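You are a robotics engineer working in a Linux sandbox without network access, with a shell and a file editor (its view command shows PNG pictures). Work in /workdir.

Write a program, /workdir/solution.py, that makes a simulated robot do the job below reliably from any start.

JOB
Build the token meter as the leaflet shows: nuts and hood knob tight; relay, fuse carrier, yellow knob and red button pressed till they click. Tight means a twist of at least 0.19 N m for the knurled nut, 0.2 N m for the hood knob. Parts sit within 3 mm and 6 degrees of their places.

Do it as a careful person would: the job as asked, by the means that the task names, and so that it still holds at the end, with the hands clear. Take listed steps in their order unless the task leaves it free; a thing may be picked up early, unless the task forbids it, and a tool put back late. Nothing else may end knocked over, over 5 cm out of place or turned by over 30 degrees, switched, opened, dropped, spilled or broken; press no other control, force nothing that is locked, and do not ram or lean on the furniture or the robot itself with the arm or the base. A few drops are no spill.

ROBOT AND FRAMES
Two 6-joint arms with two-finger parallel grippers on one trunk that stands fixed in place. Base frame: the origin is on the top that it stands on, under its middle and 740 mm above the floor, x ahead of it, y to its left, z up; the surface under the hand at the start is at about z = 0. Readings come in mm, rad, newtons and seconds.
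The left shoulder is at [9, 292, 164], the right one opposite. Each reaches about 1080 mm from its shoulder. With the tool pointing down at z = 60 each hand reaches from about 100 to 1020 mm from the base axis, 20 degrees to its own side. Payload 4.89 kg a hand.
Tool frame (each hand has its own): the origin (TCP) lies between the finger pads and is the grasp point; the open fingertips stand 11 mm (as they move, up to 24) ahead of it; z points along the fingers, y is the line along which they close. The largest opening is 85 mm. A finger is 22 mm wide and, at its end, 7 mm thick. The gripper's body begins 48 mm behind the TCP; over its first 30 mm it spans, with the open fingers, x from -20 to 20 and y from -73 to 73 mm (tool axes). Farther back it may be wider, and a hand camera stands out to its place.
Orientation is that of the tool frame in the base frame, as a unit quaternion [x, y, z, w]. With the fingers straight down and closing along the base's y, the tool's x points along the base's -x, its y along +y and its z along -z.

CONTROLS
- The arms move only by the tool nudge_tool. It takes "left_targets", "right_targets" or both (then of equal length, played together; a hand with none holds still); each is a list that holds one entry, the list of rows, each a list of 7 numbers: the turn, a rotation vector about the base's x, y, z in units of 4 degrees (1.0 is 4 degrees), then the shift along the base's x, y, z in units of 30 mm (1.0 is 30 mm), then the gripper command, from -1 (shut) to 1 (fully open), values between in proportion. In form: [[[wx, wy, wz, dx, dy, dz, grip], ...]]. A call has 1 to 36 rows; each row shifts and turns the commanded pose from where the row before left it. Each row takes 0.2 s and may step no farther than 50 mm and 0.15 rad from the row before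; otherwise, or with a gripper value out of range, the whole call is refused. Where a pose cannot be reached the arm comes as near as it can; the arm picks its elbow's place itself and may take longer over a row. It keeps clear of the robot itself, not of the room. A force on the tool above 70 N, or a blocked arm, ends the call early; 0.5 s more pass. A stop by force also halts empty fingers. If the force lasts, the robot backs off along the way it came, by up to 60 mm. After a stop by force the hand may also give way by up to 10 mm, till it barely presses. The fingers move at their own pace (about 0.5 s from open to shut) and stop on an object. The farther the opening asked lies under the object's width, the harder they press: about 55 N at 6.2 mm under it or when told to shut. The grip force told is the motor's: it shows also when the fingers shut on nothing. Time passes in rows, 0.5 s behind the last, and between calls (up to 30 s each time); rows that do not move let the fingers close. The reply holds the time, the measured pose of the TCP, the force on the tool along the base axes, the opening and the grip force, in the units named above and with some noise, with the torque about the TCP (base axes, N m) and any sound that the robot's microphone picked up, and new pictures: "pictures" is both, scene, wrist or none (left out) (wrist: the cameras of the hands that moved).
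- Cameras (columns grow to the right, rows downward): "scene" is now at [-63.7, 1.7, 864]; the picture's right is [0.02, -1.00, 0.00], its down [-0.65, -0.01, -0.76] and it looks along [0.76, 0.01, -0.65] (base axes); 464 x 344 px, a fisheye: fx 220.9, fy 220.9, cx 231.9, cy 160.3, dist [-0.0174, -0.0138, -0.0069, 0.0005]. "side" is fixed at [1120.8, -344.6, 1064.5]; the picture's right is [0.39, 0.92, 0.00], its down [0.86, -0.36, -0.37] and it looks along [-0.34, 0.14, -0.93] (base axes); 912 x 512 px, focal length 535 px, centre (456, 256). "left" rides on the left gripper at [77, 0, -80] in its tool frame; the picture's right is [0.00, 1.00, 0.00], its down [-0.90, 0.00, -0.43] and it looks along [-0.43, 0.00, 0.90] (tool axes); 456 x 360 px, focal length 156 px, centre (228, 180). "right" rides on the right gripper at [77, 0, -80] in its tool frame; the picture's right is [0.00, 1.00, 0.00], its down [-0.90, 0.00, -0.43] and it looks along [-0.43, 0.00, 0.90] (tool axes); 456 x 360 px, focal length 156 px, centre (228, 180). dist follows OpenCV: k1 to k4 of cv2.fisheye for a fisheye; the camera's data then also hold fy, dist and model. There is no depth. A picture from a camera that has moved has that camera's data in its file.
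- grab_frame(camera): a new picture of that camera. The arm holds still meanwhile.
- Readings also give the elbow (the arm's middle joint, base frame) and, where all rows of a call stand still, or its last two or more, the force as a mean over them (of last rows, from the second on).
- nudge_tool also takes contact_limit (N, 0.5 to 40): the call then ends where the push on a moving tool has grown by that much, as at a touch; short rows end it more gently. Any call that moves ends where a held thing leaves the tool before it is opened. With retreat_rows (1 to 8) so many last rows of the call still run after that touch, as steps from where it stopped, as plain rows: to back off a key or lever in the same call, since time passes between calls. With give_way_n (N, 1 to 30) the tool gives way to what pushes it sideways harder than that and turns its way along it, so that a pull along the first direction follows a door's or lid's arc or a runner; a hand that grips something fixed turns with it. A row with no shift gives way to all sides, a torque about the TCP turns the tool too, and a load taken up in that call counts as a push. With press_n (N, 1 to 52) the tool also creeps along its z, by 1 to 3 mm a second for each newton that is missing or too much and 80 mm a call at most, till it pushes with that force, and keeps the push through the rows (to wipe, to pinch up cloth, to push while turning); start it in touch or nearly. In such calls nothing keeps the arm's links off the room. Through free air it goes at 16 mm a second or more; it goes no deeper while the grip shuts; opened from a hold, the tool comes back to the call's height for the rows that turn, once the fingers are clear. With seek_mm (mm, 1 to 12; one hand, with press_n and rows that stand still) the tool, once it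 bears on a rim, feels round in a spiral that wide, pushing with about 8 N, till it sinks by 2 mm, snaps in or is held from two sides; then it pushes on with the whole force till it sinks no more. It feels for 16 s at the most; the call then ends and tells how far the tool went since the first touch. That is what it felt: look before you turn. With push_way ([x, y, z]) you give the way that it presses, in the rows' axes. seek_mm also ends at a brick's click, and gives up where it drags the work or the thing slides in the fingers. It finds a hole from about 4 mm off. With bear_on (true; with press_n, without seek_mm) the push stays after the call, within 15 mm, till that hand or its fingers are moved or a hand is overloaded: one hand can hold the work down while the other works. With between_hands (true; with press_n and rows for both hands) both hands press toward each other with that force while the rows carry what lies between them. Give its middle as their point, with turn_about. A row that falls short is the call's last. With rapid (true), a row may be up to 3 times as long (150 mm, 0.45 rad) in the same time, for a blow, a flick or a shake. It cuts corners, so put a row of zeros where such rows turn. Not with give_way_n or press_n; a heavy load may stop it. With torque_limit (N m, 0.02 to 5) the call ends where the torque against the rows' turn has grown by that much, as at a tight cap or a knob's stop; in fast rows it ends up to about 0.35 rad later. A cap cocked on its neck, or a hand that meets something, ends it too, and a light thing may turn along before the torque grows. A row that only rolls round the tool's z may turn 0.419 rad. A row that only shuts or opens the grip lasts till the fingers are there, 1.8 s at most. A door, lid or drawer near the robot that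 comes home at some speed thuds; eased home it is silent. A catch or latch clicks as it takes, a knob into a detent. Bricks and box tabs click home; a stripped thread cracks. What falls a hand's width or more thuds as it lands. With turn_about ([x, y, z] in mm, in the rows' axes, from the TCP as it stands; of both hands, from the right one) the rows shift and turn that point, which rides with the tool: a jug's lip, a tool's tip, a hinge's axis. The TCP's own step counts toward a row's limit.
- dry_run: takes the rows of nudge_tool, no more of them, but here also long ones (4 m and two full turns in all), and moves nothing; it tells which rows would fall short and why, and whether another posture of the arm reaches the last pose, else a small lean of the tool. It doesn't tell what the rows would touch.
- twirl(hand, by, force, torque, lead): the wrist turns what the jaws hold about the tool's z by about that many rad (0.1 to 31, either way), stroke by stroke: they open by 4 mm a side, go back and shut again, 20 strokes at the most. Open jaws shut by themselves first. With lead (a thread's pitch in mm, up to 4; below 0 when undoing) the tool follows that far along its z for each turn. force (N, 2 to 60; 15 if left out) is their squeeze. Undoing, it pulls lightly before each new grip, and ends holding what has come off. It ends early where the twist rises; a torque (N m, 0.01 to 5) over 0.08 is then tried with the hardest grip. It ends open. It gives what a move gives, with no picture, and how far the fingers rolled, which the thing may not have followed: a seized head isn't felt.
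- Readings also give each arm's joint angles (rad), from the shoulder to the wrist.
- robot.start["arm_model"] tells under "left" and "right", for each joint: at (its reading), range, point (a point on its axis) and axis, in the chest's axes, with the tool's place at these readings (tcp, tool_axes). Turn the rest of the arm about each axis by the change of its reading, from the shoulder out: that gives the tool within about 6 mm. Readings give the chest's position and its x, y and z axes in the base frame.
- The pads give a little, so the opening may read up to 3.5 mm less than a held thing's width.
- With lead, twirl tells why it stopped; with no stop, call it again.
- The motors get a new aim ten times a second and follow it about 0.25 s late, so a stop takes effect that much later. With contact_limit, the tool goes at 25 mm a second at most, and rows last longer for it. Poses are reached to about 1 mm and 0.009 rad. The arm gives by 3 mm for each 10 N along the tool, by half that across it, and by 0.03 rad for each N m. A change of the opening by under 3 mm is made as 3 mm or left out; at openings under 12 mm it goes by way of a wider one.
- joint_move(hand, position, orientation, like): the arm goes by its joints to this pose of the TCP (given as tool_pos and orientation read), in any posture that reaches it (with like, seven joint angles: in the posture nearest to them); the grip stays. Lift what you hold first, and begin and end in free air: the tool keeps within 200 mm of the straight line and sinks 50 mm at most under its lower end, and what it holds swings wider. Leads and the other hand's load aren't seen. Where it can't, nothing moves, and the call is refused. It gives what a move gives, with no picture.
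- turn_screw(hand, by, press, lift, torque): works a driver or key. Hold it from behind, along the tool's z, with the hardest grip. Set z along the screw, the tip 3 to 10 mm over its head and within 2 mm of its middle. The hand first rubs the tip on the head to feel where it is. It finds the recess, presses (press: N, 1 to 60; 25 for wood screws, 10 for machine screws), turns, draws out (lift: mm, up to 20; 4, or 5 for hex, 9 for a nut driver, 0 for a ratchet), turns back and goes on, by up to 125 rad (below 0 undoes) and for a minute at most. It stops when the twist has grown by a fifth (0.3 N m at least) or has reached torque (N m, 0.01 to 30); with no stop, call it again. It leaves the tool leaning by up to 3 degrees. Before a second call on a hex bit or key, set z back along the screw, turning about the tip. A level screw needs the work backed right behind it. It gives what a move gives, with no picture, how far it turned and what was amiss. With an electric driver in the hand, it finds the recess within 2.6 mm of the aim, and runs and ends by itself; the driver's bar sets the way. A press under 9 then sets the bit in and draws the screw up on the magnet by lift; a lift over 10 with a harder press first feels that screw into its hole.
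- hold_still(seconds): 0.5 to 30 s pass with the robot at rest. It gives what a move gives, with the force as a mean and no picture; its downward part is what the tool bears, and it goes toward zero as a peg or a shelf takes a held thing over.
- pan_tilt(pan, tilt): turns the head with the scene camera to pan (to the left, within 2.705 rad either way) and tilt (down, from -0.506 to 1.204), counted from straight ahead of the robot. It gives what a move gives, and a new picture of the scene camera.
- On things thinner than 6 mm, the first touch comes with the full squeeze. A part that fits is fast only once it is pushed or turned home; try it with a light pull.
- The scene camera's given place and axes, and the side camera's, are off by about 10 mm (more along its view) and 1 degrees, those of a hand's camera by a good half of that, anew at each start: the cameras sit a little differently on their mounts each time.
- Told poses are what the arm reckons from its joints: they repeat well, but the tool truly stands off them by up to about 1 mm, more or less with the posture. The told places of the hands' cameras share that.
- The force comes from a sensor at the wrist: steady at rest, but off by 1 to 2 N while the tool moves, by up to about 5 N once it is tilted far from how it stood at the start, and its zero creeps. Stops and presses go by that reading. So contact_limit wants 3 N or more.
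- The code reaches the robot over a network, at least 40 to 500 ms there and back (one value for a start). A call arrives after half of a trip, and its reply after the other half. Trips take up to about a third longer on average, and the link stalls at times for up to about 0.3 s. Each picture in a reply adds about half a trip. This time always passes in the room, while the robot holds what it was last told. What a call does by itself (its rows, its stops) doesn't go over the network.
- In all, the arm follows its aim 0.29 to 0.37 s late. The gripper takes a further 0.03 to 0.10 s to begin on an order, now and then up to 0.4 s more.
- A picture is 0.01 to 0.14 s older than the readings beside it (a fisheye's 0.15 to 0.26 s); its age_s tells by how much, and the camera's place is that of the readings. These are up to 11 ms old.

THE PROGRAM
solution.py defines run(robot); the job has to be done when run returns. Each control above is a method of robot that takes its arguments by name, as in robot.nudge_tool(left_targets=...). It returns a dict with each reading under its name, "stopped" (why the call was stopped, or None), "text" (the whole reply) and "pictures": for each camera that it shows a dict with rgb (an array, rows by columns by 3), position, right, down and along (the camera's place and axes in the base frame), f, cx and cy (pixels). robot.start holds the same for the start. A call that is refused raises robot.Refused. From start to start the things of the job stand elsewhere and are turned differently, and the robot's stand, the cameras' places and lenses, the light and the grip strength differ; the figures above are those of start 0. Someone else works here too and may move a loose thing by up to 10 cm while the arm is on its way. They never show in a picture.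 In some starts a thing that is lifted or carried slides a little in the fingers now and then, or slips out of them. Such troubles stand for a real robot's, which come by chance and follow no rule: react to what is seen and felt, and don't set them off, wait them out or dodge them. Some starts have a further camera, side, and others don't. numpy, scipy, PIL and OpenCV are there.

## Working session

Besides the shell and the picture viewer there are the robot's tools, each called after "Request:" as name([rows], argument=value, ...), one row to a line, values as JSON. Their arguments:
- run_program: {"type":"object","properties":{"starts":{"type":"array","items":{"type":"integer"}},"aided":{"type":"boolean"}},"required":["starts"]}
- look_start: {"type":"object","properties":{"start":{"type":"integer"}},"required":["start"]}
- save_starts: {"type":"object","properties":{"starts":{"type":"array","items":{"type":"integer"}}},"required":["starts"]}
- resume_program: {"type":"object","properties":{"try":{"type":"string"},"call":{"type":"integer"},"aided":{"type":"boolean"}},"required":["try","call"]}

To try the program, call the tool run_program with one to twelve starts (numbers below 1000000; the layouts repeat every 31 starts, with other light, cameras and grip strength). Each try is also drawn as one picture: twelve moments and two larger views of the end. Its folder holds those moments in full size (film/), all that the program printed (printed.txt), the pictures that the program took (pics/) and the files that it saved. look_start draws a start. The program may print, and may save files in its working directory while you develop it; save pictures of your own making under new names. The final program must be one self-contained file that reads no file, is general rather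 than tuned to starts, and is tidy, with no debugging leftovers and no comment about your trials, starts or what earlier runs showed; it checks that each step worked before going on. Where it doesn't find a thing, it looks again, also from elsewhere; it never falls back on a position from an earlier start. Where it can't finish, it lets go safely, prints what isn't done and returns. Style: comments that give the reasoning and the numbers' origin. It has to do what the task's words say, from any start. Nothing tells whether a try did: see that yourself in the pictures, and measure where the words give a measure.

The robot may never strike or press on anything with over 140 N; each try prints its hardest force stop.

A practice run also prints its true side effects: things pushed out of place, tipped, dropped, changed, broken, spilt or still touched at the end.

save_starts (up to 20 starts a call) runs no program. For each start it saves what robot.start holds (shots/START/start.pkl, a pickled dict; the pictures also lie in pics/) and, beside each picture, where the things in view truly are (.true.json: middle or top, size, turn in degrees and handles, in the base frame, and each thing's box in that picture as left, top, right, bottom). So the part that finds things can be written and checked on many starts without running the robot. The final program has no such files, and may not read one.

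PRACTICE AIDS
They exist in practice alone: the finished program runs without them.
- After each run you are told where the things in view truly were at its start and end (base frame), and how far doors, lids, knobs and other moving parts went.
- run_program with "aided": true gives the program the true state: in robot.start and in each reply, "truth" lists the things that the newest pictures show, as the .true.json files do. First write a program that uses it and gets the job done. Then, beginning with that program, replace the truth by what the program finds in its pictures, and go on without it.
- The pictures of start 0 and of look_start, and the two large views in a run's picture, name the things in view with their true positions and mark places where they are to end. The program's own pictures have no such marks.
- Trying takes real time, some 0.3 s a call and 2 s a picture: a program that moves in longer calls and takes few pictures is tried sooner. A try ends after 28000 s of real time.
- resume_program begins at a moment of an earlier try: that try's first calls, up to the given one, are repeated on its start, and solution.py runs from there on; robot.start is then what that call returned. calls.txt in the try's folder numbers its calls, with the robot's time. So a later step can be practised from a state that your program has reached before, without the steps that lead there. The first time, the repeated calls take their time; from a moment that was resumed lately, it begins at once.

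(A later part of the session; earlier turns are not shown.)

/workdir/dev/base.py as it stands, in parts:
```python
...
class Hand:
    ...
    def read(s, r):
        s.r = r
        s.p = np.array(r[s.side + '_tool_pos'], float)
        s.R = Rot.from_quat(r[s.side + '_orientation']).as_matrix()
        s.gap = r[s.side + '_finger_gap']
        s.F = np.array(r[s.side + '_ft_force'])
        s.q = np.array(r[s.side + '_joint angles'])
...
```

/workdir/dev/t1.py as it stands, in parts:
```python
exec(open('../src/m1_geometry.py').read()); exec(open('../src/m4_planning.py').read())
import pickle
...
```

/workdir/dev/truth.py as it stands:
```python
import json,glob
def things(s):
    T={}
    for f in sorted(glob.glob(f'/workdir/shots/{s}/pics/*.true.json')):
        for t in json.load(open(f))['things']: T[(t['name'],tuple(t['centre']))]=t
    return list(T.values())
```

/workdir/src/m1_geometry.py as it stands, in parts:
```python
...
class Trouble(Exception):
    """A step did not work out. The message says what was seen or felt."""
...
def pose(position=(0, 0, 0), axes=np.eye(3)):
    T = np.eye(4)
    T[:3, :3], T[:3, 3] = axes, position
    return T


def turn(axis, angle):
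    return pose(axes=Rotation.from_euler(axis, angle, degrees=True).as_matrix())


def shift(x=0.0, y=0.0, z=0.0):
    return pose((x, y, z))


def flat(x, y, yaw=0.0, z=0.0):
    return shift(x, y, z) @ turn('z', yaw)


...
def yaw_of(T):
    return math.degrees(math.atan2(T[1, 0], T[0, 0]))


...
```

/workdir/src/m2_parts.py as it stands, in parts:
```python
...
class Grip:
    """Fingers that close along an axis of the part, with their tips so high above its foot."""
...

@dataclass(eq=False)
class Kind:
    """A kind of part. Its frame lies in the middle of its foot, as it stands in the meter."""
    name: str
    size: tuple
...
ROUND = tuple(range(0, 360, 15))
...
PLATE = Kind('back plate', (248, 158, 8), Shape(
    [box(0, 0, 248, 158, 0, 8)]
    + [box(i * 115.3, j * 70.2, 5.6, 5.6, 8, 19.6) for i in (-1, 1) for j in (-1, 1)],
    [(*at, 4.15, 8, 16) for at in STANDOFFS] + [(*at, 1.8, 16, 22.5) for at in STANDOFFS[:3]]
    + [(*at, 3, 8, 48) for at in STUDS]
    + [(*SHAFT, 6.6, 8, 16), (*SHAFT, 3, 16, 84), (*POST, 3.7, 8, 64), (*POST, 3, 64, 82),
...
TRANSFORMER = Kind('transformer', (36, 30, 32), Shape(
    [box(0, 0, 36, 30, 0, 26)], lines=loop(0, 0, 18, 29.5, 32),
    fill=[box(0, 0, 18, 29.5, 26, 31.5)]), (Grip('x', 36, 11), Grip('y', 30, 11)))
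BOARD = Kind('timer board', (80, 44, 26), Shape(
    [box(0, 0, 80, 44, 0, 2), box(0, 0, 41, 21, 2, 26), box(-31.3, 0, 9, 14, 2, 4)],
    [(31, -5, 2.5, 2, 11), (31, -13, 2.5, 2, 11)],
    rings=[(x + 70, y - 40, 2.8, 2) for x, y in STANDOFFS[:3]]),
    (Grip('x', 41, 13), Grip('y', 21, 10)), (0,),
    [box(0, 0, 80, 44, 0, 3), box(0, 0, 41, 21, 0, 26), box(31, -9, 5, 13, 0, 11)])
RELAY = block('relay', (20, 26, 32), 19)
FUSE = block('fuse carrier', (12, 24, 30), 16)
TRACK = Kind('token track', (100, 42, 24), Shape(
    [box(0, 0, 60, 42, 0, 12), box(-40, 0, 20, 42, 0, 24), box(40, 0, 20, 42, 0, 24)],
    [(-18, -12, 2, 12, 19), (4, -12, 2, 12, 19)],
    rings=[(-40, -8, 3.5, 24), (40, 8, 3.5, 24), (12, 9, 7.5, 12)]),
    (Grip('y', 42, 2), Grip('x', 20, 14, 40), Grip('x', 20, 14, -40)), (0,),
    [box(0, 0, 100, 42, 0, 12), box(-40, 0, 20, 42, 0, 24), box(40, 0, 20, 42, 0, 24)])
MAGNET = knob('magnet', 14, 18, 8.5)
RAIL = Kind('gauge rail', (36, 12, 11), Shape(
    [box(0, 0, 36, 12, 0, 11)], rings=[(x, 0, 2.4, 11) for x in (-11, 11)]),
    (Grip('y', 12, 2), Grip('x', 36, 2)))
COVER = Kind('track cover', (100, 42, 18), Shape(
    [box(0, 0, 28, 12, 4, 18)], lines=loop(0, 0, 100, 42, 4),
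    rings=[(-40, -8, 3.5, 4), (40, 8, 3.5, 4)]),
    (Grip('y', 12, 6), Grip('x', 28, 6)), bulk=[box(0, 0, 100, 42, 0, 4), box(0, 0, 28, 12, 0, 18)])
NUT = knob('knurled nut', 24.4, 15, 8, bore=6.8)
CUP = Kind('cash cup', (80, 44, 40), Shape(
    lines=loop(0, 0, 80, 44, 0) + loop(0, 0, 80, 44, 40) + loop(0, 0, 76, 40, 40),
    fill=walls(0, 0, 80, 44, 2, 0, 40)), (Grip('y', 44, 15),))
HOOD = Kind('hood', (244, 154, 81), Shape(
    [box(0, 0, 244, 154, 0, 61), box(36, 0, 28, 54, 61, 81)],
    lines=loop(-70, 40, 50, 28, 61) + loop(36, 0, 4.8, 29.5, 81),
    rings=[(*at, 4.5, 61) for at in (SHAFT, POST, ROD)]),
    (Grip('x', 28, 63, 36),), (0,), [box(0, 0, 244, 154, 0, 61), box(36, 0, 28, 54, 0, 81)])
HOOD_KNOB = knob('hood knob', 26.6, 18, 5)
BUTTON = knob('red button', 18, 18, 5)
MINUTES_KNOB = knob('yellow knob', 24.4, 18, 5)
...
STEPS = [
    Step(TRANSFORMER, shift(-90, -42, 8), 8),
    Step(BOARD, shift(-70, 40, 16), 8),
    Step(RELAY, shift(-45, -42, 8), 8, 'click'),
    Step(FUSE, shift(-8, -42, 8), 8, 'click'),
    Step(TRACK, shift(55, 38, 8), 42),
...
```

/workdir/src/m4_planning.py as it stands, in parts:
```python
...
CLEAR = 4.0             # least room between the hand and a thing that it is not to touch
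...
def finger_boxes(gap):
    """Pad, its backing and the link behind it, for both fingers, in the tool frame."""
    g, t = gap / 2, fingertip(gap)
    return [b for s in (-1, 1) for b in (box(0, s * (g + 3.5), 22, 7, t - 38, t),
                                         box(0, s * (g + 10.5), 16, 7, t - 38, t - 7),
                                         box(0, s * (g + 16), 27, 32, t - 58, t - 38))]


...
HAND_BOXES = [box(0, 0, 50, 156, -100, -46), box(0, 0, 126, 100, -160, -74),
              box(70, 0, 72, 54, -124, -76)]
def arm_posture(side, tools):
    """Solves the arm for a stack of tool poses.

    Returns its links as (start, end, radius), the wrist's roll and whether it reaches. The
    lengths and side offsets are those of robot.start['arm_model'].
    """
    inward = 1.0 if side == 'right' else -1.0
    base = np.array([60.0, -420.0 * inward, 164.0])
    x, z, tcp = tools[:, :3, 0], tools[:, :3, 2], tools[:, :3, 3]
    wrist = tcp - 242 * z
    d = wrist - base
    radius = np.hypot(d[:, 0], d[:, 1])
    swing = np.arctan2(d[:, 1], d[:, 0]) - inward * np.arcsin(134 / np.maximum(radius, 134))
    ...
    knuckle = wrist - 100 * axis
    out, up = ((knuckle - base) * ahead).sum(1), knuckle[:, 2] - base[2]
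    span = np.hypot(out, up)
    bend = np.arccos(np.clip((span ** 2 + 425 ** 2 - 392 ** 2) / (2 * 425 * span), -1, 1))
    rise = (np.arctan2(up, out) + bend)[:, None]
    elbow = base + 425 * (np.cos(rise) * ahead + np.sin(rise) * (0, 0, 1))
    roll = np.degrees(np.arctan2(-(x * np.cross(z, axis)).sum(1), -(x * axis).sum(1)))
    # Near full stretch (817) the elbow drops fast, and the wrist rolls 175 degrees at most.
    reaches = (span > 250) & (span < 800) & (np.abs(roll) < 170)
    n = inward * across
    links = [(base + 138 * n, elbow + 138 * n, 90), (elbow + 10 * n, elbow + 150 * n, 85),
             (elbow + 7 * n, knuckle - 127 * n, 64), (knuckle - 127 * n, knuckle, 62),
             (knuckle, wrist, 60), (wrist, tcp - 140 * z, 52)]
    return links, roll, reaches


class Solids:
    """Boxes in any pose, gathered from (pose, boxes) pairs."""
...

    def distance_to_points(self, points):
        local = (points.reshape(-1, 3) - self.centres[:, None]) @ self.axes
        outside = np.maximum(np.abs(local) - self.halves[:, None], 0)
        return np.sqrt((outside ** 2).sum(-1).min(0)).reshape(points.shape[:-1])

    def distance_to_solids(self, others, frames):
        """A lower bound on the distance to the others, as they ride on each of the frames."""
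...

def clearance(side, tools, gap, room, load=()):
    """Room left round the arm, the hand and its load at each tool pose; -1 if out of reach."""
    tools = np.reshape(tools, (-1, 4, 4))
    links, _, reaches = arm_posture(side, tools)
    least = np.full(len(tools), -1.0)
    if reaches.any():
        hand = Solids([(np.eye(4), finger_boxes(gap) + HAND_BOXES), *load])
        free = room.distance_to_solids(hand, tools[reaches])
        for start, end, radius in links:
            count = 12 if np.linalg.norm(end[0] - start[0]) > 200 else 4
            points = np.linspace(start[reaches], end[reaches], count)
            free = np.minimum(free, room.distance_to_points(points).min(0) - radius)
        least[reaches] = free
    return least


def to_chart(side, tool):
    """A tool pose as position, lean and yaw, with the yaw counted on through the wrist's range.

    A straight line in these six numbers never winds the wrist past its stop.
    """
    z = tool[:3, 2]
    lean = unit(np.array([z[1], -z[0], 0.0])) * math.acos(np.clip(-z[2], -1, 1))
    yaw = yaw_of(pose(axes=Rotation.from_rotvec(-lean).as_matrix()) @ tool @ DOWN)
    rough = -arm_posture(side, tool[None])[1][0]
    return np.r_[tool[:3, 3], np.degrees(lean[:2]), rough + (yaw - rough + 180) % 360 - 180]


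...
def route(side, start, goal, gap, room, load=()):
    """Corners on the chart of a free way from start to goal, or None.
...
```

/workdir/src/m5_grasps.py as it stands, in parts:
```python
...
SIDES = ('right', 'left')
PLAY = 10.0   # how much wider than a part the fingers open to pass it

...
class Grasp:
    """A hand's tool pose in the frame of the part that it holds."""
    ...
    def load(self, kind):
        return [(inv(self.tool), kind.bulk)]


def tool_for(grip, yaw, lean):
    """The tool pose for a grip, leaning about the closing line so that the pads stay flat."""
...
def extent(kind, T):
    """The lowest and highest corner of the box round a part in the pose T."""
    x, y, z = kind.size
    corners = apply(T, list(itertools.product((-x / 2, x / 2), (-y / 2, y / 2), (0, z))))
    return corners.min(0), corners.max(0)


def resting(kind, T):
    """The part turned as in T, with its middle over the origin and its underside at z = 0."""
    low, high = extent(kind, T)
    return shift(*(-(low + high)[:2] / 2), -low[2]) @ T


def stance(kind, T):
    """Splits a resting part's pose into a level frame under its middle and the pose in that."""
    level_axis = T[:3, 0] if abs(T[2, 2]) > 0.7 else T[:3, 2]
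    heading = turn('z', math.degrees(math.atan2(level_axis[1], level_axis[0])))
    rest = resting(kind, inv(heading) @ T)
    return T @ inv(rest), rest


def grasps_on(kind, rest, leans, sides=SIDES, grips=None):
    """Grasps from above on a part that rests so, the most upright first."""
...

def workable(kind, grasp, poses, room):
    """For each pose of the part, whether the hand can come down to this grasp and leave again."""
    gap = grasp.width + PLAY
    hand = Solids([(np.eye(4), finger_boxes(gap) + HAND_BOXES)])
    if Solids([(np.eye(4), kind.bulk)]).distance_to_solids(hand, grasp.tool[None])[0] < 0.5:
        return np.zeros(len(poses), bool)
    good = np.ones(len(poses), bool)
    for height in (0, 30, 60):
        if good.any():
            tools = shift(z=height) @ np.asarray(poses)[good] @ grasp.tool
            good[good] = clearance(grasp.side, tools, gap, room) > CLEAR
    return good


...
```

```bash
cd /workdir/src && python3 - <<'EOF'
s=open('m4_planning.py').read()
s=s.replace("""Returns its links as (start, end, radius), the wrist's roll and whether it reaches. The
    lengths and side offsets are those of robot.start['arm_model'].""","""Returns its links as (start, end, radius), the wrist's roll and the slack to its nearest limit.
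    The lengths and side offsets are those of robot.start['arm_model'].""")
s=s.replace("reaches = (span > 250) & (span < 800) & (np.abs(roll) < 170)","slack = np.minimum(np.minimum(span - 250, 808 - span), 2 * (172 - np.abs(roll)))")
s=s.replace("return links, roll, reaches","return links, roll, slack")
a=s.index("def clearance"); b=s.index("def to_chart")
s=s[:a]+'''def clearance(side, tools, gap, room, load=()):
    """Room left round the arm, the hand and its load at each tool pose; below 0 out of reach."""
    tools = np.reshape(tools, (-1, 4, 4))
    links, _, least = arm_posture(side, tools)
    reaches = least > 0
    if reaches.any():
        hand = Solids([(np.eye(4), finger_boxes(gap) + HAND_BOXES), *load])
        # The fingertips and the load may come right down to the mat.
        free = np.minimum(room.distance_to_solids(hand, tools[reaches]),
                          hand.lowest(tools[reaches]) + 3 * CLEAR)
        for start, end, radius in links:
            count = 12 if np.linalg.norm(end[0] - start[0]) > 200 else 4
            points = np.linspace(start[reaches], end[reaches], count)
            distance = np.minimum(room.distance_to_points(points), points[..., 2] + 20)
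            free = np.minimum(free, distance.min(0) - radius)
        least[reaches] = np.minimum(least[reaches], free)
    return least


'''+s[b:]
s=s.replace('''    def distance_to_points(self''','''    def lowest(self, frames):
        """The lowest height of these boxes as they ride on each of the frames."""
        up = frames[:, 2, :3]
        hang = (np.abs(up @ self.axes) * self.halves[:, None]).sum(-1)
        return (self.centres @ up.T - hang).min(0) + frames[:, 2, 3]

    def distance_to_points(self''')
open('m4_planning.py','w').write(s)
s=open('m5_grasps.py').read()
a=s.index("def workable")
s=s[:a]+'''def workable(kind, grasp, poses, room, need=CLEAR):
    """For each pose of the part, whether the hand can come down to this grasp and leave again."""
    gap = grasp.width + PLAY
    hand = Solids([(np.eye(4), finger_boxes(gap) + HAND_BOXES)])
    passes = Solids([(np.eye(4), kind.bulk)]).distance_to_solids(hand, grasp.tool[None])[0] > 0.5
    tools = np.reshape(poses, (-1, 4, 4)) @ grasp.tool
    good = passes & (hand.lowest(tools) > 0.5)
    for height in (0, 30, 60):
        if good.any():
            good[good] = clearance(grasp.side, shift(z=height) @ tools[good], gap, room) > need
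    return good


def fitting_choices(kind, place, room):
    """Grasps that can put a part in its place, each with the pose in which the part then ends."""
    # Only the hood has play enough to go on from a leaning hand, or from the far arm.
    grasps = (grasps_on(kind, np.eye(4), (0, -10, 10, -20, 20, -30, 30)) if kind is HOOD
              else grasps_on(kind, np.eye(4), (0,), ['right'], kind.grips[:1]))
    for grasp in grasps:
        if kind.turns == ROUND:
            ends = [place @ tool_for(kind.grips[0], 0, 0) @ inv(grasp.tool)]
        else:
            ends = [place @ turn('z', yaw) for yaw in kind.turns]
        for end in ends:
            tools = [shift(z=z) @ end @ grasp.tool for z in (0, 90)]
            if (clearance(grasp.side, tools, grasp.width, room) > 2 * CLEAR).all():
                yield grasp, end
                break


def righting_choices(kind, rest):
    """Grasps that lean by about 45 degrees, each with the rest a quarter turn nearer upright."""
    x, y, z = 2 * extent(kind, rest)[1] * (1, 1, 0.5)
    quarter = -90 if rest[0, 2] > 0.7 else 90
    after = resting(kind, turn('y', quarter) @ rest)
    # A little toward the end that comes up, so that the fingers end clear of the mat.
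    grip = Grip('y', y, max(2, z / 2 - 10), math.copysign(x / 8, -quarter))
    for lean, side, (yaw, sign) in itertools.product((45, 52, 38), SIDES, ((0, 1), (180, -1))):
        tool = tool_for(grip, yaw, sign * math.copysign(lean, -quarter))
        if y + PLAY < 85:
            yield Grasp(side, inv(rest) @ tool, y, lean), after


def free_spots(kind, rest, room, near):
    """Poses in which the part would rest on open mat, the nearest first."""
    places = sorted(itertools.product(range(580, 960, 30), range(-640, 260, 30)),
                    key=lambda at: math.dist(at, near))
    spots = np.array([flat(x, y, yaw) for x, y in places for yaw in range(0, 360, 30)]) @ rest
    return spots[room.distance_to_solids(Solids([(np.eye(4), kind.bulk)]), spots) > 22]


def next_move(kind, start, fits, room):
    """The next transfer that brings a part nearer its place: a grasp, where to, and if that is it.

    A part that lies on its side, or where no fitting grasp reaches it, is first set down on a
    spot from which the next stage can be done.
    """
    def stage_after(rest):
        if rest[2, 2] > 0.7:
            return [grasp for grasp, _ in fits]
        return [grasp for grasp, _ in righting_choices(kind, rest)]

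    def within_right_arm(rest):
        return grasps_on(kind, rest, (0, -20, 20), ['right'])

    rest = stance(kind, start)[1]
    moves = [(grasp, rest) for grasp in grasps_on(kind, rest, LEANS)]
    if rest[2, 2] > 0.7:
        for grasp, end in fits:
            if workable(kind, grasp, start, room)[0]:
                return grasp, end, True
    else:
        moves = list(righting_choices(kind, rest)) + moves
    near = (start[:2, 3] + 2 * fits[0][1][:2, 3]) / 3
    spots = {}
    for onward in (stage_after, within_right_arm):
        for grasp, after in moves:
            if workable(kind, grasp, start, room)[0]:
                if id(after) not in spots:
                    spots[id(after)] = free_spots(kind, after, room, near)
                options = spots[id(after)]
                options = options[workable(kind, grasp, options, room, 2 * CLEAR)]
                for chunk in np.array_split(options, len(options) // 60 + 1):
                    for second in onward(after):
                        good = workable(kind, second, chunk, room, 2.5 * CLEAR)
                        if good.any():
                            return grasp, chunk[good][0], False
    raise Trouble(f'no grasp reaches the {kind.name}')
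'''
s=s.replace("PLAY = 10.0 ","LEANS = (0, -10, 10, -20, 20, -30, 30, -38, 38)\nPLAY = 10.0 ")
open('m5_grasps.py','w').write(s)
s=open('m2_parts.py').read()
s=s.replace('''

@dataclass(eq=False)
class Thing:''','''
# The leaflet's frame lies under the middle of its lower edge, with x toward the reader. It is an
# A3 board that leans back by 30 degrees on a foot.
LEAFLET_BOARD = shift(z=8) @ turn('y', -30)


@dataclass(eq=False)
class Thing:''')
open('m2_parts.py','w').write(s)
EOF
cd ../dev; cat > lib.py <<'EOF'
import glob,pickle,time,sys
sys.path.insert(0,'/workdir/dev')
for f in sorted(glob.glob('/workdir/src/m*.py')): exec(compile(open(f).read(),f,'exec'))
from truth import things
np.set_printoptions(precision=2,suppress=True,linewidth=170)
KIND={'cash cup':CUP,'fuse carrier':FUSE,'gauge rail':RAIL,'hood knob':HOOD_KNOB,'knurled nut':NUT,'meter hood':HOOD,'minutes knob':MINUTES_KNOB,'relay':RELAY,'return button':BUTTON,'round magnet':MAGNET,'timer board':BOARD,'token track':TRACK,'track cover':COVER,'transformer':TRANSFORMER}
PL=pickle.load(open('/workdir/dev/plates.pkl','rb'))
def true_world(s):
    s%=31; out=[];leaf=None
    for t in things(s):
        x,y,z=t['centre']
        if 'leaflet' in t['name']: leaf=flat(x,y,t['yaw']-90)@shift(98,0,0); continue
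        k=KIND[t['name']]; T=flat(x,y,t['yaw'])
        if t['tilt']: T=T@resting(k,turn('y',-90))
        out.append(Thing(k,T))
    plate=flat(785,min((-150,-210,-250),key=lambda y:abs(y-PL[s][1])),90)
    return out,plate,leaf
EOF
cat > t2.py <<'EOF'
from lib import *
for s in range(int(sys.argv[1]),int(sys.argv[2])):
    W,plate,leaf=true_world(s); t0=time.time(); line=[]
    LF=[(leaf@LEAFLET_BOARD,[box(0,0,16,440,-8,305)])]
    for st in STEPS:
        th=[t for t in W if t.kind is st.kind and not t.fitted][0]
        fits=list(fitting_choices(st.kind,plate@st.place,Solids(LF)))
        room=Solids(LF+[(plate,PLATE.bulk)]+[(t.pose,t.kind.bulk) for t in W if t is not th])
        txt=''; p0=th.pose[:2,3]
        for k in range(5):
            try: g,end,fin=next_move(st.kind,th.pose,fits,room)
            except Trouble as e: txt+=' FAIL'; break
            r=route(g.side,shift(z=40)@th.pose@g.tool,shift(z=95 if fin else 40)@end@g.tool,g.width,room,g.load(st.kind))
            txt+=f' {g.side[0]}{g.lean}'+('' if r else 'NOROUTE')+('' if fin else f'>{end[0,3]:.0f},{end[1,3]:.0f}'); th.pose=end
            if fin: break
        th.pose=plate@st.place; th.fitted=True
        if txt!=' r0': line.append(f'{st.kind.name[-6:]}({p0[0]:.0f},{p0[1]:.0f}){txt}')
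    print(s,round(time.time()-t0),' | '.join(line),flush=True)
EOF
export OMP_NUM_THREADS=1 OPENBLAS_NUM_THREADS=1; (python3 t2.py 0 16 > /tmp/a.txt 2>&1 & python3 t2.py 16 31 > /tmp/b.txt 2>&1; wait); cat /tmp/a.txt /tmp/b.txt
```

```text
0 5 relay(914,-465) r-10>864,-332 r45>850,-340 r0 | arrier(825,-419) r0>828,-327 r52>820,-310 r0 |  track(899,-547) r0>790,-340 r0 | magnet(943,-371) r-20>820,-310 r0 | e rail(930,-172) r20>670,-70 r0 |  cover(970,-89) FAIL | hood(830,85) l-10 | d knob(828,209) l0>790,20 r0 | button(742,229) l0>760,50 r0
1 4 relay(918,-513) r-20>722,-416 r45>850,-430 r0 | arrier(865,-544) r0>863,-422 r52>850,-430 r0 |  track(952,-261) r-10>730,-70 r0 |  cover(952,-164) r30>700,-70 r0 | ed nut(870,177) l0>790,-70 r0 | ed nut(891,43) l-10>790,-70 r0 | d knob(913,-8) l-20>820,-40 r0 | button(986,-99) FAIL
2 6 relay(671,-389) r0>798,-386 r45>820,-400 r0 | arrier(929,-184) r-10>828,-387 r52>820,-370 r0 |  track(902,-409) r0>790,-400 r0 | magnet(1002,35) l-30>760,-40 r0 |  cover(922,-61) l-30>730,-10 r0 | ed nut(967,150) l-20>820,-40 r0 | ed nut(860,10) l-10>790,-40 r0 | hood(631,173) l-20 | d knob(929,202) l0>820,-40 r0 | button(801,130) l0>790,-40 r0 | w knob(916,-287) FAIL
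3 4 relay(668,-337) r-10>768,-416 r45>700,-340 r0 | arrier(911,-330) r-10>700,-325 r52>730,-310 r0 |  track(981,-433) r-20>730,-340 r0 | magnet(944,-56) l-30>670,-70 r0 |  cover(917,-155) r-10>640,20 r0 | ed nut(912,313) l0>790,20 r0 | d knob(868,29) l-20>790,20 r0 | button(977,8) l-30>760,50 r0
4 5  board(754,-533) r0>760,-400 r0 | relay(706,-365) r0>730,-324 r45>730,-340 r0 | arrier(655,-150) r0>662,-297 r52>730,-310 r0 |  track(975,-260) r30>700,-340 r0 |  cover(969,-117) FAIL | ed nut(972,22) l-30>760,50 r0 | ed nut(984,155) l-20>760,50 r0 | hood(831,240) l-10 | button(939,311) l0>790,20 r0
5 4 relay(954,-489) r-20>948,-356 r45>850,-460 r0 | arrier(649,-306) r-10>700,-415 r52>850,-430 r0 | magnet(923,-460) r-10>670,-280 r0 | e rail(924,-87) l38>580,50 r0 |  cover(943,-297) r-10>820,-430 r0 | ed nut(640,-240) l0>640,-190 r0 | ed nut(917,14) l-20>610,50 r0 | d knob(861,43) l0>790,-70 r0 | button(969,-138) FAIL
6 5  board(922,-349) r-10>910,-340 r0 | relay(967,-451) r-30>850,-416 r45>910,-310 r0 | arrier(676,-175) r0>713,12 l38>640,80 r0 | magnet(1003,-229) FAIL | e rail(905,-192) r-10>670,-160 r0 |  cover(979,51) l-30>730,50 r0 | ed nut(991,-42) l-38>760,20 r0 | ed nut(873,66) l0>790,20 r0 | sh cup(916,-549) FAIL | hood(692,220) r-10 | button(917,237) l0>790,20 r0 | w knob(658,-347) r-10>730,-310 r0
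7 5 former(935,-358) r-20>850,-400 r0 | relay(645,-528) r0>834,-392 r45>820,-400 r0 | arrier(768,-345) FAIL |  track(917,-588) r-10>790,-400 r0 | magnet(927,-116) r-20>670,-130 r0 | e rail(975,-89) FAIL |  cover(956,44) l-20>610,50 r0 | ed nut(894,254) l0>790,-40 r0 | ed nut(949,-296) r-20>640,-190 r0 | hood(720,125) l-20 | d knob(917,158) l0>820,-40 r0 | button(899,111) l0>820,-40 r0
8 4 relay(793,-408) r0>864,-422 r45>820,-430 r0 | arrier(890,-611) FAIL | magnet(925,-410) r-10>670,-250 r0 | e rail(890,-701) r-30>790,-430 r0 | ed nut(947,-213) r-20>670,-130 r0 | ed nut(837,-11) l0>760,-70 r0 | sh cup(955,-516) FAIL | d knob(910,65) l-10>820,-70 r0 | button(886,229) l0>820,-40 r0
9 7 relay(915,-234) r-10>662,-384 r-10>662,-384 r-10>662,-384 r-10>662,-384 r-10>662,-384 | arrier(799,-530) r38>820,-460 r0 | magnet(879,90) l0>790,20 r0 |  cover(910,-111) r-10>730,20 r0 | ed nut(952,263) l-10>790,20 r0 | d knob(807,89) l0>790,20 r0 | button(893,-24) FAIL | w knob(941,-404) r-10>850,-340 r0
10 4 relay(786,-348) r0>730,-384 r45>730,-400 r0 | arrier(678,-41) FAIL |  cover(952,-200) r-30>910,-310 r0 | ed nut(914,30) l-10>730,20 r0 | ed nut(844,5) l0>730,20 r0 | button(863,107) l0>790,20 r0
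11 59 former(961,-523) r-10>760,-460 r0 |  board(736,-360) r-10>760,-400 r0 | relay(977,-351) FAIL | arrier(944,-292) FAIL | magnet(974,-425) r-10>820,-310 r0 | e rail(921,-375) r-10>880,-310 r0 |  cover(938,-102) FAIL | ed nut(905,-246) r-10>880,-310 r0 | hood(661,172) r0NOROUTE | d knob(881,289) FAIL | button(959,-8) FAIL
12 4 former(985,-278) r-30>880,-340 r0 | relay(927,-303) r-10>858,-326 r45>850,-340 r0 | arrier(915,-199) r-20>858,-327 r52>850,-310 r0 | e rail(925,-375) r-10>880,-310 r0 |  cover(930,26) l38>670,20 r0 | d knob(936,115) l-10>790,20 r0 | button(884,136) l0>790,20 r0
13 5 former(950,-342) r-10>880,-310 r0 | relay(662,-509) r45>760,-400 r0 | arrier(877,-425) r0>850,-385 r52>910,-310 r0 |  track(942,-206) r-10>910,-310 r0 | magnet(665,-244) r-10>670,-40 r0 | e rail(1012,-325) FAIL |  cover(919,-49) FAIL | ed nut(879,154) l0>700,20 r0 | ed nut(997,-36) l-38>670,50 r0 | button(950,222) l-10>790,20 r0
14 4 relay(712,-427) r0>798,-326 r45>790,-340 r0 | arrier(728,-498) r52>820,-310 r0 | magnet(940,-279) r-10>670,-160 r0 | e rail(930,-171) FAIL |  cover(905,94) l-10>640,-10 r0 | ed nut(984,-72) FAIL | d knob(985,71) l-30>760,50 r0 | button(967,338) l-10>790,20 r0 | w knob(968,-441) r-20>850,-310 r0
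15 4 former(610,-454) r-30>700,-340 r0 |  board(962,-428) r-20>910,-340 r0 | relay(805,-409) r45>910,-280 r0 | arrier(954,-260) r-30>828,-357 r0>918,-297 r52>910,-280 r0 |  cover(846,56) l0>760,50 r0 | ed nut(952,235) l-10>790,20 r0 | hood(748,265) l-10 | d knob(936,347) l0>790,20 r0 | button(970,1) l-30>790,20 r0
16 4 relay(664,-318) r10>768,-416 r45>820,-430 r0 | arrier(691,-578) r0>790,-415 r52>910,-280 r0 | magnet(842,-16) l0>790,-40 r0 |  cover(937,-162) r-20>910,-280 r0 | ed nut(963,-406) r-10>910,-280 r0 | ed nut(939,136) l-10>820,-70 r0 | hood(816,154) l0>790,50 r0 | button(935,-88) l-38>820,-40 r0
17 8 relay(753,-297) r45>760,-340 r0 | arrier(907,-439) r-10>858,-327 r0>858,-327 r0>858,-327 r0>858,-327 r0>858,-327 |  track(935,-283) r-10>820,-340 r0 | magnet(947,-209) r-20>670,-130 r0 | e rail(621,-199) r0>670,-130 r0 |  cover(955,14) l-20>760,50 r0 | ed nut(947,-152) r-20>790,20 r0 | ed nut(978,340) l-10>760,80 r0 | hood(758,263) l-10 | d knob(644,30) l0>670,-100 r0 | button(892,88) l0>790,20 r0 | w knob(911,-579) r-10>820,-370 r0
18 4  board(989,-410) FAIL | relay(798,-540) r0>828,-416 r45>820,-400 r0 | arrier(665,-107) r0>670,65 l38>730,20 r0 | e rail(657,-238) l0>670,-160 r0 |  cover(970,-21) FAIL | ed nut(985,88) l-20>790,20 r0 | ed nut(950,237) l-10>790,20 r0 | hood(692,250) l-10 | d knob(851,47) l0>790,20 r0 | w knob(896,-202) FAIL
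19 4 former(978,-320) FAIL |  board(975,-432) r-30>670,-400 r0 | relay(735,-591) r0>894,-422 r45>880,-430 r0 | arrier(690,-479) r0>730,-445 r52>880,-430 r0 | e rail(901,-498) r-10>820,-430 r0 |  cover(944,-188) r30>640,-100 r0 | hood(727,154) r10 | button(941,-64) l-30>820,-40 r0
20 6 relay(704,-521) r0>798,-326 r45>910,-280 r0 | arrier(584,-438) r-30>768,-387 r52>760,-310 r0 | magnet(945,55) l-20>730,20 r0 | e rail(974,-381) r-20>880,-310 r0 |  cover(961,-40) l-30>700,50 r0 | ed nut(967,-194) FAIL | ed nut(953,299) l-10>730,50 r0 | sh cup(949,-565) r-20>880,-340 r0 | hood(652,223) r-10 | button(863,90) l0>790,20 r0 | w knob(948,-330) r-10>880,-310 r0
21 5 former(910,-387) r-10>880,-430 r0 |  board(958,-477) r-20>730,-430 r0 | relay(787,-593) r0>768,-416 r45>760,-430 r0 | arrier(653,-296) r0>670,-385 r52>760,-430 r0 | magnet(888,-620) r-10>790,-430 r0 | e rail(912,-275) r-10>670,-220 r0 |  cover(907,-149) FAIL | ed nut(924,43) l-10>790,-70 r0 | ed nut(863,93) l0>790,-70 r0 | hood(697,143) r-10 | d knob(955,108) l-20>790,-40 r0 | button(853,-69) r-10>790,-70 r0
22 6 relay(808,-358) r0>834,-332 r45>820,-340 r0 | arrier(644,-389) r0>798,-327 r52>820,-310 r0 |  track(943,-480) r-10>790,-340 r0 |  cover(930,-56) r30>730,50 r0 | ed nut(871,12) l-10>790,20 r0 | ed nut(917,232) l0>790,20 r0 | sh cup(933,-367) r-10>850,-340 r0 | hood(712,273) l-10 | d knob(924,-176) FAIL | button(902,123) l0>790,20 r0 | w knob(989,-216) FAIL
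23 4  board(924,-445) r-10>850,-460 r0 | relay(873,-687) r-20>790,-504 r45>820,-460 r0 | arrier(674,-472) r0>700,-415 r38>790,-430 r0 |  cover(921,-174) FAIL | ed nut(893,-57) r20>790,-70 r0 | ed nut(958,35) l20>820,-70 r0 | sh cup(909,-545) r-10>850,-430 r0 | hood(780,73) r20 | button(867,210) l0>820,-40 r0 | w knob(954,-317) FAIL
24 4 former(653,-357) r10>790,-490 r0 | relay(817,-623) r0>834,-512 r45>790,-490 r0 | arrier(762,-450) r0>798,-417 r52>790,-430 r0 | e rail(935,-385) r-10>910,-370 r0 |  cover(937,-290) r-10>910,-340 r0 | ed nut(882,63) l-10>790,-70 r0 | sh cup(938,-599) FAIL | d knob(937,161) l-10>820,-40 r0 | button(904,-164) FAIL
25 4 relay(757,-423) r0>768,-416 r45>760,-430 r0 | arrier(670,-335) r0>768,-417 r52>760,-430 r0 | e rail(929,-317) r-10>760,-70 r0 |  cover(956,-111) FAIL | ed nut(989,50) FAIL | ed nut(979,-212) r-30>730,-70 r0 | hood(811,132) r20 | button(873,-95) l-30>790,-70 r0
26 6 relay(625,-392) r-10>768,-416 r45>790,-430 r0 | arrier(747,-507) r0>768,-417 r52>790,-430 r0 |  track(925,-201) r-10>790,-40 r0 | magnet(948,-75) l-30>820,-70 r0 | ed nut(976,-347) r-30>820,-430 r0 | ed nut(861,5) r-10>790,-70 r0 | sh cup(951,-601) FAIL | d knob(844,131) l0>790,-70 r0 | button(920,142) l-10>820,-40 r0 | w knob(993,-186) FAIL
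27 5 former(957,-494) r-20>820,-550 r0 | relay(652,-393) r-10>768,-416 r45>820,-430 r0 | arrier(832,-616) r0>828,-417 r52>820,-430 r0 | magnet(936,-76) r-30>820,-40 r0 | e rail(901,-395) r0>670,-280 r0 |  cover(927,-176) r-10>730,-70 r0 | ed nut(976,34) l-30>790,-70 r0 | sh cup(954,-408) FAIL | d knob(870,199) l0>790,-70 r0 | button(1006,172) l-20>850,-70 r0
28 5 former(976,-313) r-20>850,-400 r0 | relay(695,-358) r0>858,-386 r45>910,-280 r0 | arrier(672,-278) r-10>858,-387 r52>850,-370 r0 |  track(916,-456) r0>880,-400 r0 | magnet(856,27) l0>760,20 r0 |  cover(948,-65) l-30>730,50 r0 | ed nut(944,-167) r-20>850,-340 r0 | ed nut(929,181) l-10>760,20 r0 | hood(704,233) l-10 | d knob(810,57) l0>790,20 r0 | button(997,259) l-20>790,20 r0
29 3  board(500,-528) r-20>670,-520 r0 | relay(677,-466) r0>738,-416 r45>730,-430 r0 | arrier(904,-553) r38>880,-430 r0 | e rail(920,-299) r-10>670,-220 r0 |  cover(935,-118) r-20>820,-40 r0 | ed nut(961,-44) l-30>820,-70 r0 | button(916,40) l-10>820,-70 r0
30 4 relay(778,-536) r45>820,-430 r0 | arrier(805,-661) r38>820,-430 r0 |  track(939,-434) r-10>850,-430 r0 |  cover(946,-246) r-20>850,-430 r0 | ed nut(915,-145) r-10>670,-130 r0 | ed nut(987,-89) FAIL | sh cup(918,-568) FAIL | d knob(1004,19) l-38>820,-70 r0 | button(886,-85) r-10>790,-70 r0 | w knob(982,-656) FAIL
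```

```bash
cd /workdir; cat dev/e4.py; ls runs/*; tail -50 runs/008_start0/printed.txt; cat summ.py | head -30; python3 -c "
import pickle
d=pickle.load(open('shots/0/start.pkl','rb')); print(d.keys()); print(d['arm_model']['right'])"
```

```text
def run(robot):
    log = {}
    h = Hand(robot, 'right', robot.start); g = Hand(robot, 'left', robot.start)
    def keep(name, r, hand):
        log[name] = dict(r['pictures'][hand.side], tp=hand.p, tR=hand.R, side=hand.side, gap=hand.gap, rp=h.p, rR=h.R, rgap=h.gap)
    h.go([600, -600, 280], DOWN); h.go([560, -660, 110], DOWN)
    for gap in (85, 60, 44, 30, 20, 12, 0):
        h.grip = gap / 42.5 - 1
        r = h.send([[0] * 6 + [h.grip]] * 5, pictures='wrist'); keep(f'own{gap}', r, h); print(gap, h.gap)
    h.go([560, -660, 330], DOWN); h.go([640, -200, 380], DOWN)
    # left camera looks at the right hand from the side
    Rl = rz(-90) @ ry(-50) @ DOWN
    g.go([560, 200, 380], DOWN); g.go(tool_for_cam([640, 10, 400], Rl), Rl)
    for yaw in (90, 0):
        h.go([640, -200, 380], rz(yaw) @ DOWN)
        for gap in (85, 44, 20, 0):
            h.grip = gap / 42.5 - 1
            h.send([[0] * 6 + [h.grip]] * 5)
            r = robot.grab_frame(camera='left'); print(list(r)) if gap == 0 else 0; keep(f'ext{yaw}_{gap}', r, g)
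    g.go([560, 300, 380], DOWN)
    pickle.dump(log, open('log.pkl', 'wb'))
    h.grip = 1
    R = rz(10) @ ry(-12) @ DOWN
    h.go([760, -260, 200], R); h.go([880, -260, 90], R)
    for k in range(40):
        r = h.go([884 + 3 * k, -260, 90], R, pictures='scene')
        lf = [t for t in r['truth'] if 'leaflet' in t['name']] if isinstance(r['truth'], list) else r['truth']
        print(k, h.p, r['right_elbow'], h.q[:2], h.F, [(t['centre'], t['yaw'], t['tilt']) for t in lf], r['stopped'])
        if r['stopped'] or r['right_elbow'][2] < 300: break
runs/002_start1:
pics

runs/004_start0:
calls.txt
film
film.png
pics
printed.txt
solution.py

runs/005_start0:
calls.txt
film
film.png
log.pkl
pics
printed.txt
solution.py

runs/006_start0:
calls.txt
film
film.png
log.pkl
pics
printed.txt
solution.py

runs/007_start0:
calls.txt
film
film.png
pics
printed.txt
solution.py

runs/008_start0:
calls.txt
film
film.png
log.pkl
pics
printed.txt
solution.py
85 85.2
60 60.0
44 44.0
30 30.0
20 20.0
12 12.0
0 0.0
['stopped', 'text', 'taken', 'truth', 'pictures']
['stopped', 'text', 'taken', 'truth', 'pictures']
0 [ 884.  -259.9   89.9] [374.0, -406.1, 450.0] [0.023 0.833] [ 0.7  0.6 -0.8] [] None
1 [ 887.1 -260.    89.6] [376.8, -406.0, 447.1] [0.023 0.841] [ 0.9  0.4 -0.5] [] None
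2 [ 890.3 -260.    90.5] [378.8, -406.0, 444.9] [0.023 0.848] [ 0.6  1.1 -0.6] [] None
3 [ 892.2 -260.2   90.7] [379.9, -407.0, 444.1] [0.019 0.852] [ 1.2  0.4 -0.4] [] None
4 [ 896.4 -260.    89.6] [383.9, -405.9, 438.9] [0.023 0.867] [ 0.9  0.  -0.5] [] None
5 [ 899.7 -259.8   89.5] [385.0, -406.0, 437.1] [0.023 0.873] [1.  0.8 0. ] [] None
6 [ 901.3 -259.8   90.3] [385.8, -406.1, 436.0] [0.023 0.876] [1.3 0.8 0.6] [] None
7 [ 904.3 -260.6   90.3] [389.0, -405.9, 433.1] [0.021 0.885] [1.6 0.2 0.2] [] None
8 [ 908.9 -259.6   89.1] [392.8, -406.0, 428.0] [0.023 0.901] [ 0.8  0.4 -0.6] [] None
9 [ 910.1 -259.9   90.4] [392.9, -406.9, 428.1] [0.019 0.899] [1.3 0.3 0.2] [] None
10 [ 914.5 -260.8   90.6] [396.1, -405.9, 424.9] [0.021 0.911] [0.4 0.  0.1] [] None
11 [ 917.2 -259.7   89.7] [397.9, -406.0, 422.0] [0.023 0.92 ] [ 0.3  0.2 -0.1] [] None
12 [ 919.4 -259.8   89.8] [400.0, -405.9, 418.2] [0.023 0.93 ] [1.1 0.1 0.3] [] None
13 [ 923.5 -259.6   89.7] [403.0, -406.1, 413.9] [0.021 0.941] [1.3 0.2 0. ] [] None
14 [ 926.1 -260.4   90.3] [404.0, -406.1, 414.0] [0.021 0.942] [1.1 0.1 0.5] [] None
15 [ 929.  -260.3   90.6] [406.0, -405.9, 411.0] [0.021 0.951] [ 1.3 -0.1  0.3] [] None
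16 [ 932.  -259.2   89.5] [409.0, -405.9, 406.2] [0.019 0.965] [1.9 0.4 0.1] [] None
17 [ 935.  -260.4   89.8] [410.0, -406.1, 404.9] [0.021 0.969] [ 0.7  0.3 -0.6] [] None
18 [ 938.1 -260.1   90. ] [412.9, -406.0, 400.0] [0.019 0.981] [ 0.7 -0.1  0.1] [] None
19 [ 941.1 -259.8   90.3] [415.1, -406.1, 397.1] [0.021 0.99 ] [ 1.   0.9 -0.7] [] None
20 [ 943.9 -259.8   89.8] [416.9, -405.0, 394.0] [0.023 1.   ] [ 1.1  0.6 -0.4] [] None
21 [ 946.9 -260.    89.9] [419.0, -405.8, 389.9] [0.019 1.009] [ 0.9  0.7 -0.4] [] None
22 [ 949.9 -260.    90. ] [422.0, -406.0, 387.1] [0.021 1.019] [1.4 0.3 0.1] [] None
23 [ 953.3 -260.    90. ] [424.0, -405.8, 383.0] [0.019 1.03 ] [ 0.8 -0.2  0. ] [] None
24 [ 955.6 -260.8   90.2] [425.9, -405.0, 380.0] [0.021 1.038] [ 0.7  0.9 -0.1] [] None
25 [ 959.1 -259.6   90.3] [428.1, -406.1, 376.2] [0.019 1.051] [0.8 0.5 0.2] [] None
26 [ 962.  -259.6   89.4] [430.0, -405.0, 372.9] [0.021 1.056] [1.1 0.5 0. ] [] None
27 [ 964.9 -260.4   90.1] [433.0, -405.1, 368.0] [0.021 1.072] [ 0.9  0.1 -0.7] [] None
28 [ 967.7 -260.4   90.5] [435.1, -406.1, 364.1] [0.019 1.082] [ 0.4  0.  -0.3] [] None
29 [ 971.3 -259.2   89.7] [437.9, -405.0, 357.0] [0.023 1.098] [1.2 0.9 0.1] [] None
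30 [ 973.6 -259.6   91.6] [440.0, -405.0, 354.8] [0.021 1.107] [0.8 0.7 0.6] [] None
31 [ 977.4 -259.6   93.9] [442.1, -405.8, 349.1] [0.019 1.121] [1.3 0.7 0. ] [] None
STOPPED stopped in row 1 (right hand): the arm was blocked (upper arm on something outside); the commanded pose is now the measured one
32 [ 976.  -259.6  107.9] [439.0, -406.0, 356.0] [0.019 1.101] [ 1.1  0.7 -0.4] [] stopped in row 1 (right hand): the arm was blocked (upper arm on something outside); the commanded pose is now the measured one
import json,glob,pickle,numpy as np
for s in range(34):
    T={}
    cams=[]
    for f in sorted(glob.glob(f'shots/{s}/pics/*.true.json')):
        cams.append(f.split('_')[-1].split('.')[0])
        for t in json.load(open(f))['things']:
            T[(t['name'],tuple(t['centre']))]=t
    st=pickle.load(open(f'shots/{s}/start.pkl','rb'))
    print(s,len(T),'side' in cams,st['left_tool_pos'],st['right_tool_pos'])
    print('   ', '; '.join(f"{t['name'].split()[-1] if 'knob' not in t['name'] else t['name'][0]+'knob'} {t['centre'][0]:.0f},{t['centre'][1]:.0f},{t['centre'][2]:.0f} y{t['yaw']:.0f}"+(f" t{t['tilt']}" if t['tilt'] else '') for k,t in sorted(T.items())))
dict_keys(['stopped', 'text', 'time_s', 'left_tool_pos', 'left_orientation', 'left_ft_force', 'left_moment', 'left_finger_gap', 'left_grip_force', 'left_joint angles', 'left_elbow', 'right_tool_pos', 'right_orientation', 'right_ft_force', 'right_moment', 'right_finger_gap', 'right_grip_force', 'right_joint angles', 'right_elbow', 'chest position', 'chest axes', 'head pan, tilt', 'pictures', 'arm_model'])
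{'at': [-0.28571, 0.06161, 0.0, 1.69402, 1.75563, 1.57045, -0.28571], 'range': [[-2.96706, 2.96706], [-1.65806, 1.95477], [0.0, 0.0], [0.03491, 2.86234], [-1.15192, 4.76475], [-2.96706, 2.96706], [-3.05433, 3.05433]], 'point': [[60.0, -420.0, 0.0], [98.9, -287.6, 0.0], [98.9, -287.6, 0.0], [87.0, -420.6, 424.2], [456.8, -529.2, 352.2], [492.5, -407.4, 352.2], [588.5, -435.5, 252.2]], 'axis': [[0.0, 0.0, 1.0], [0.2818, 0.9595, 0.0], [0.0, 0.0, 0.0], [0.2818, 0.9595, 0.0], [-0.2818, -0.9595, 0.0], [-0.9595, 0.2818, -0.0001], [0.0002, 0.0002, -1.0]], 'slides': [False, False, False, False, False, False, False], 'tcp': [588.5, -435.5, 110.2], 'tool_axes': [[-1.0, -0.0001, -0.0002], [-0.0001, 1.0, 0.0002], [0.0002, 0.0002, -1.0]]}
```

```bash
cd /workdir/dev; cat > t3.py <<'EOF'
from lib import *
def parts(side,tool,gap,room,leafroom):
    links,roll,slack=arm_posture(side,tool[None])
    hand=Solids([(np.eye(4),finger_boxes(gap)+HAND_BOXES)])
    d=dict(reach=slack[0],hand=room.distance_to_solids(hand,tool[None])[0],mat=hand.lowest(tool[None])[0]+4)
    for n,(a,b,r) in zip('up el fore w1 w2 w3'.split(),links):
        d[n]=room.distance_to_points(np.linspace(np.reshape(a,(-1,3))[0],b[0],12)).min()-r
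    return d
for s in range(31):
    W,plate,leaf=true_world(s)
    LF=[(leaf@LEAFLET_BOARD,[box(0,0,16,440,-8,305)])]
    for st in STEPS:
        th=[t for t in W if t.kind is st.kind and not t.fitted][0]
        room=Solids(LF+[(plate,PLATE.bulk)]+[(t.pose,t.kind.bulk) for t in W if t is not th])
        rest=stance(st.kind,th.pose)[1]
        G=grasps_on(st.kind,rest,LEANS)
        if not any(workable(st.kind,g,th.pose,room)[0] for g in G):
            res=[]
            for g in grasps_on(st.kind,rest,range(-55,56,5)):
                D=[parts(g.side,shift(z=h)@th.pose@g.tool,g.width+PLAY,room,None) for h in (0,30)]
                D={k:min(d[k] for d in D) for k in D[0]}
                k=min(D,key=D.get); res.append((D[k] if D[k]<4 or True else 0,g.side[0],g.lean,g.width,{a:round(b) for a,b in D.items() if b<8}))
            res.sort(key=lambda r:-r[0])
            print(s,st.kind.name,th.pose[:2,3],round(yaw_of(stance(st.kind,th.pose)[0])),[r[1:] for r in res[:2]])
        th.pose=plate@st.place; th.fitted=True
EOF
python3 t3.py
```

```text
0 track cover [970. -89.] 89 [('l', 45, 28, {'reach': 5, 'fore': 8}), ('l', -45, 28, {'reach': 5, 'hand': 0, 'fore': 8})]
1 red button [986. -99.] 167 [('l', 55, 18, {'mat': 8}), ('l', 50, 18, {'mat': 7})]
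2 yellow knob [ 916. -287.] 51 [('r', -5, 24.4, {'up': 4}), ('r', -5, 24.4, {'hand': 4, 'up': 4})]
4 track cover [ 969. -117.] -154 [('r', 35, 12, {'up': 2, 'el': 4}), ('r', 40, 12, {'up': 2, 'el': 5, 'fore': 7})]
5 red button [ 969. -138.] -113 [('l', 50, 18, {'reach': 3, 'hand': 1, 'mat': 7}), ('l', 55, 18, {'reach': 7, 'hand': 1, 'mat': 8})]
6 magnet [1003. -229.] 47 [('r', -40, 14, {'hand': 0, 'up': -4, 'el': 3, 'fore': 3}), ('r', 40, 14, {'up': -4, 'el': 3, 'fore': 3})]
6 cash cup [ 916. -549.] 82 [('r', 5, 44, {'up': -13, 'el': 6}), ('r', -5, 44, {'up': -13, 'el': 6})]
7 fuse carrier [ 768.1 -345.3] -114 [('r', 0, np.float64(24.00000000000001), {'hand': 4, 'mat': 7}), ('r', 0, np.float64(24.00000000000001), {'hand': 4, 'mat': 7})]
7 gauge rail [975. -89.] -157 [('l', 50, 36, {'reach': -1, 'hand': 7, 'mat': 5, 'w1': -1, 'w2': 1}), ('l', -50, 36, {'reach': -1, 'hand': 0, 'mat': -5, 'w1': -1, 'w2': 1})]
8 fuse carrier [ 890.03 -611.23] 43 [('r', -30, np.float64(24.0), {'mat': 5, 'up': 3}), ('r', 30, np.float64(24.0), {'mat': 5, 'up': 3})]
8 cash cup [ 955. -516.] -113 [('r', 30, 44, {'up': -50, 'el': 1}), ('r', -30, 44, {'up': -50, 'el': 1})]
9 red button [893. -24.] 171 [('l', 10, 18, {'reach': 6, 'hand': 2}), ('l', -10, 18, {'reach': 6, 'hand': 2})]
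10 fuse carrier [677.66 -40.56] -141 [('r', -25, np.float64(24.0), {'hand': 4, 'mat': 5}), ('l', -25, np.float64(24.0), {'hand': 4, 'mat': 5})]
11 relay [ 976.67 -351.09] -96 [('r', -15, np.float64(32.000000000000014), {'fore': -9}), ('r', -20, np.float64(32.000000000000014), {'fore': -12})]
11 fuse carrier [ 943.52 -291.58] 26 [('r', -15, np.float64(24.000000000000004), {'mat': 6, 'fore': -7}), ('r', 15, np.float64(24.000000000000004), {'mat': 6, 'fore': -7})]
11 track cover [ 938. -102.] -73 [('l', -45, 12, {}), ('l', 45, 12, {})]
13 gauge rail [1012. -325.] 96 [('r', -35, 36, {'mat': 5, 'up': 4, 'fore': 1}), ('r', 35, 36, {'reach': 0, 'mat': 5, 'up': 4, 'fore': 1})]
14 gauge rail [ 930. -171.] -78 [('r', -15, 36, {'mat': 7}), ('r', -45, 36, {'hand': 0, 'mat': 5, 'fore': 4, 'w3': 0})]
14 knurled nut [984. -72.] 34 [('l', -45, 24.4, {}), ('l', 45, 24.4, {})]
18 timer board [ 989. -410.] 128 [('r', -35, 41, {'up': 3}), ('r', 35, 41, {'up': 3})]
18 track cover [970. -21.] -163 [('l', 50, 28, {}), ('l', -45, 28, {})]
18 yellow knob [ 896. -202.] -179 [('r', -5, 24.4, {'hand': 4}), ('r', 0, 24.4, {'up': 3})]
19 transformer [ 978. -320.] 38 [('r', 35, 30, {'up': -1}), ('r', -35, 30, {'up': -1})]
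20 knurled nut [ 967. -194.] -57 [('r', 45, 24.4, {'up': 5, 'fore': 2}), ('r', -45, 24.4, {'hand': 1, 'up': 5, 'fore': 2})]
21 track cover [ 907. -149.] 91 [('r', -10, 28, {'hand': 1}), ('r', 15, 28, {'reach': 1})]
22 hood knob [ 924. -176.] -29 [('r', -15, 26.6, {'hand': 6}), ('r', -10, 26.6, {'up': 2})]
22 yellow knob [ 989. -216.] -135 [('r', 35, 24.4, {'reach': 5, 'hand': 0, 'mat': 8, 'up': -7}), ('r', -35, 24.4, {'hand': 0, 'mat': 8, 'up': -7})]
23 track cover [ 921. -174.] 89 [('r', 15, 28, {'reach': 1}), ('r', 20, 28, {'reach': 1})]
23 yellow knob [ 954. -317.] -148 [('r', 25, 24.4, {'hand': 2, 'up': 7}), ('r', 20, 24.4, {'up': 0})]
24 cash cup [ 938. -599.] 97 [('r', -25, 44, {'up': -22, 'el': -11}), ('r', 25, 44, {'up': -22, 'el': -11})]
24 red button [ 904. -164.] 23 [('r', 5, 18, {'hand': 5}), ('r', 5, 18, {'hand': 5})]
25 track cover [ 956. -111.] 92 [('r', -30, 28, {'hand': 3, 'el': 5, 'fore': 4}), ('r', 30, 28, {'reach': 2, 'el': 5, 'fore': 4})]
25 knurled nut [989.  50.] -79 [('l', 25, 24.4, {'reach': 3, 'hand': 3}), ('l', -50, 24.4, {'reach': 5, 'hand': 0, 'mat': 2})]
26 cash cup [ 951. -601.] -116 [('r', -40, 44, {'up': -47, 'el': -23}), ('r', 40, 44, {'up': -47, 'el': -23})]
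26 yellow knob [ 993. -186.] -174 [('r', -40, 24.4, {'hand': 0, 'mat': 8, 'up': -9, 'el': -2, 'fore': 2, 'w1': -1, 'w2': 1}), ('r', -35, 24.4, {'hand': 0, 'mat': 8, 'up': -10, 'el': -3, 'fore': 4})]
27 cash cup [ 954. -408.] -82 [('r', 20, 44, {'up': -43, 'el': -32, 'fore': -11}), ('r', -20, 44, {'up': -43, 'el': -32, 'fore': -11})]
30 knurled nut [987. -89.] 20 [('l', -40, 24.4, {'reach': 1}), ('l', 40, 24.4, {'reach': 1})]
30 cash cup [ 918. -568.] -82 [('r', -25, 44, {'up': -2}), ('r', 25, 44, {'up': -2})]
30 yellow knob [ 982. -656.] 94 [('r', 40, 24.4, {'mat': 8, 'up': -16, 'el': 6}), ('r', -40, 24.4, {'mat': 8, 'up': -16, 'el': 6})]
```

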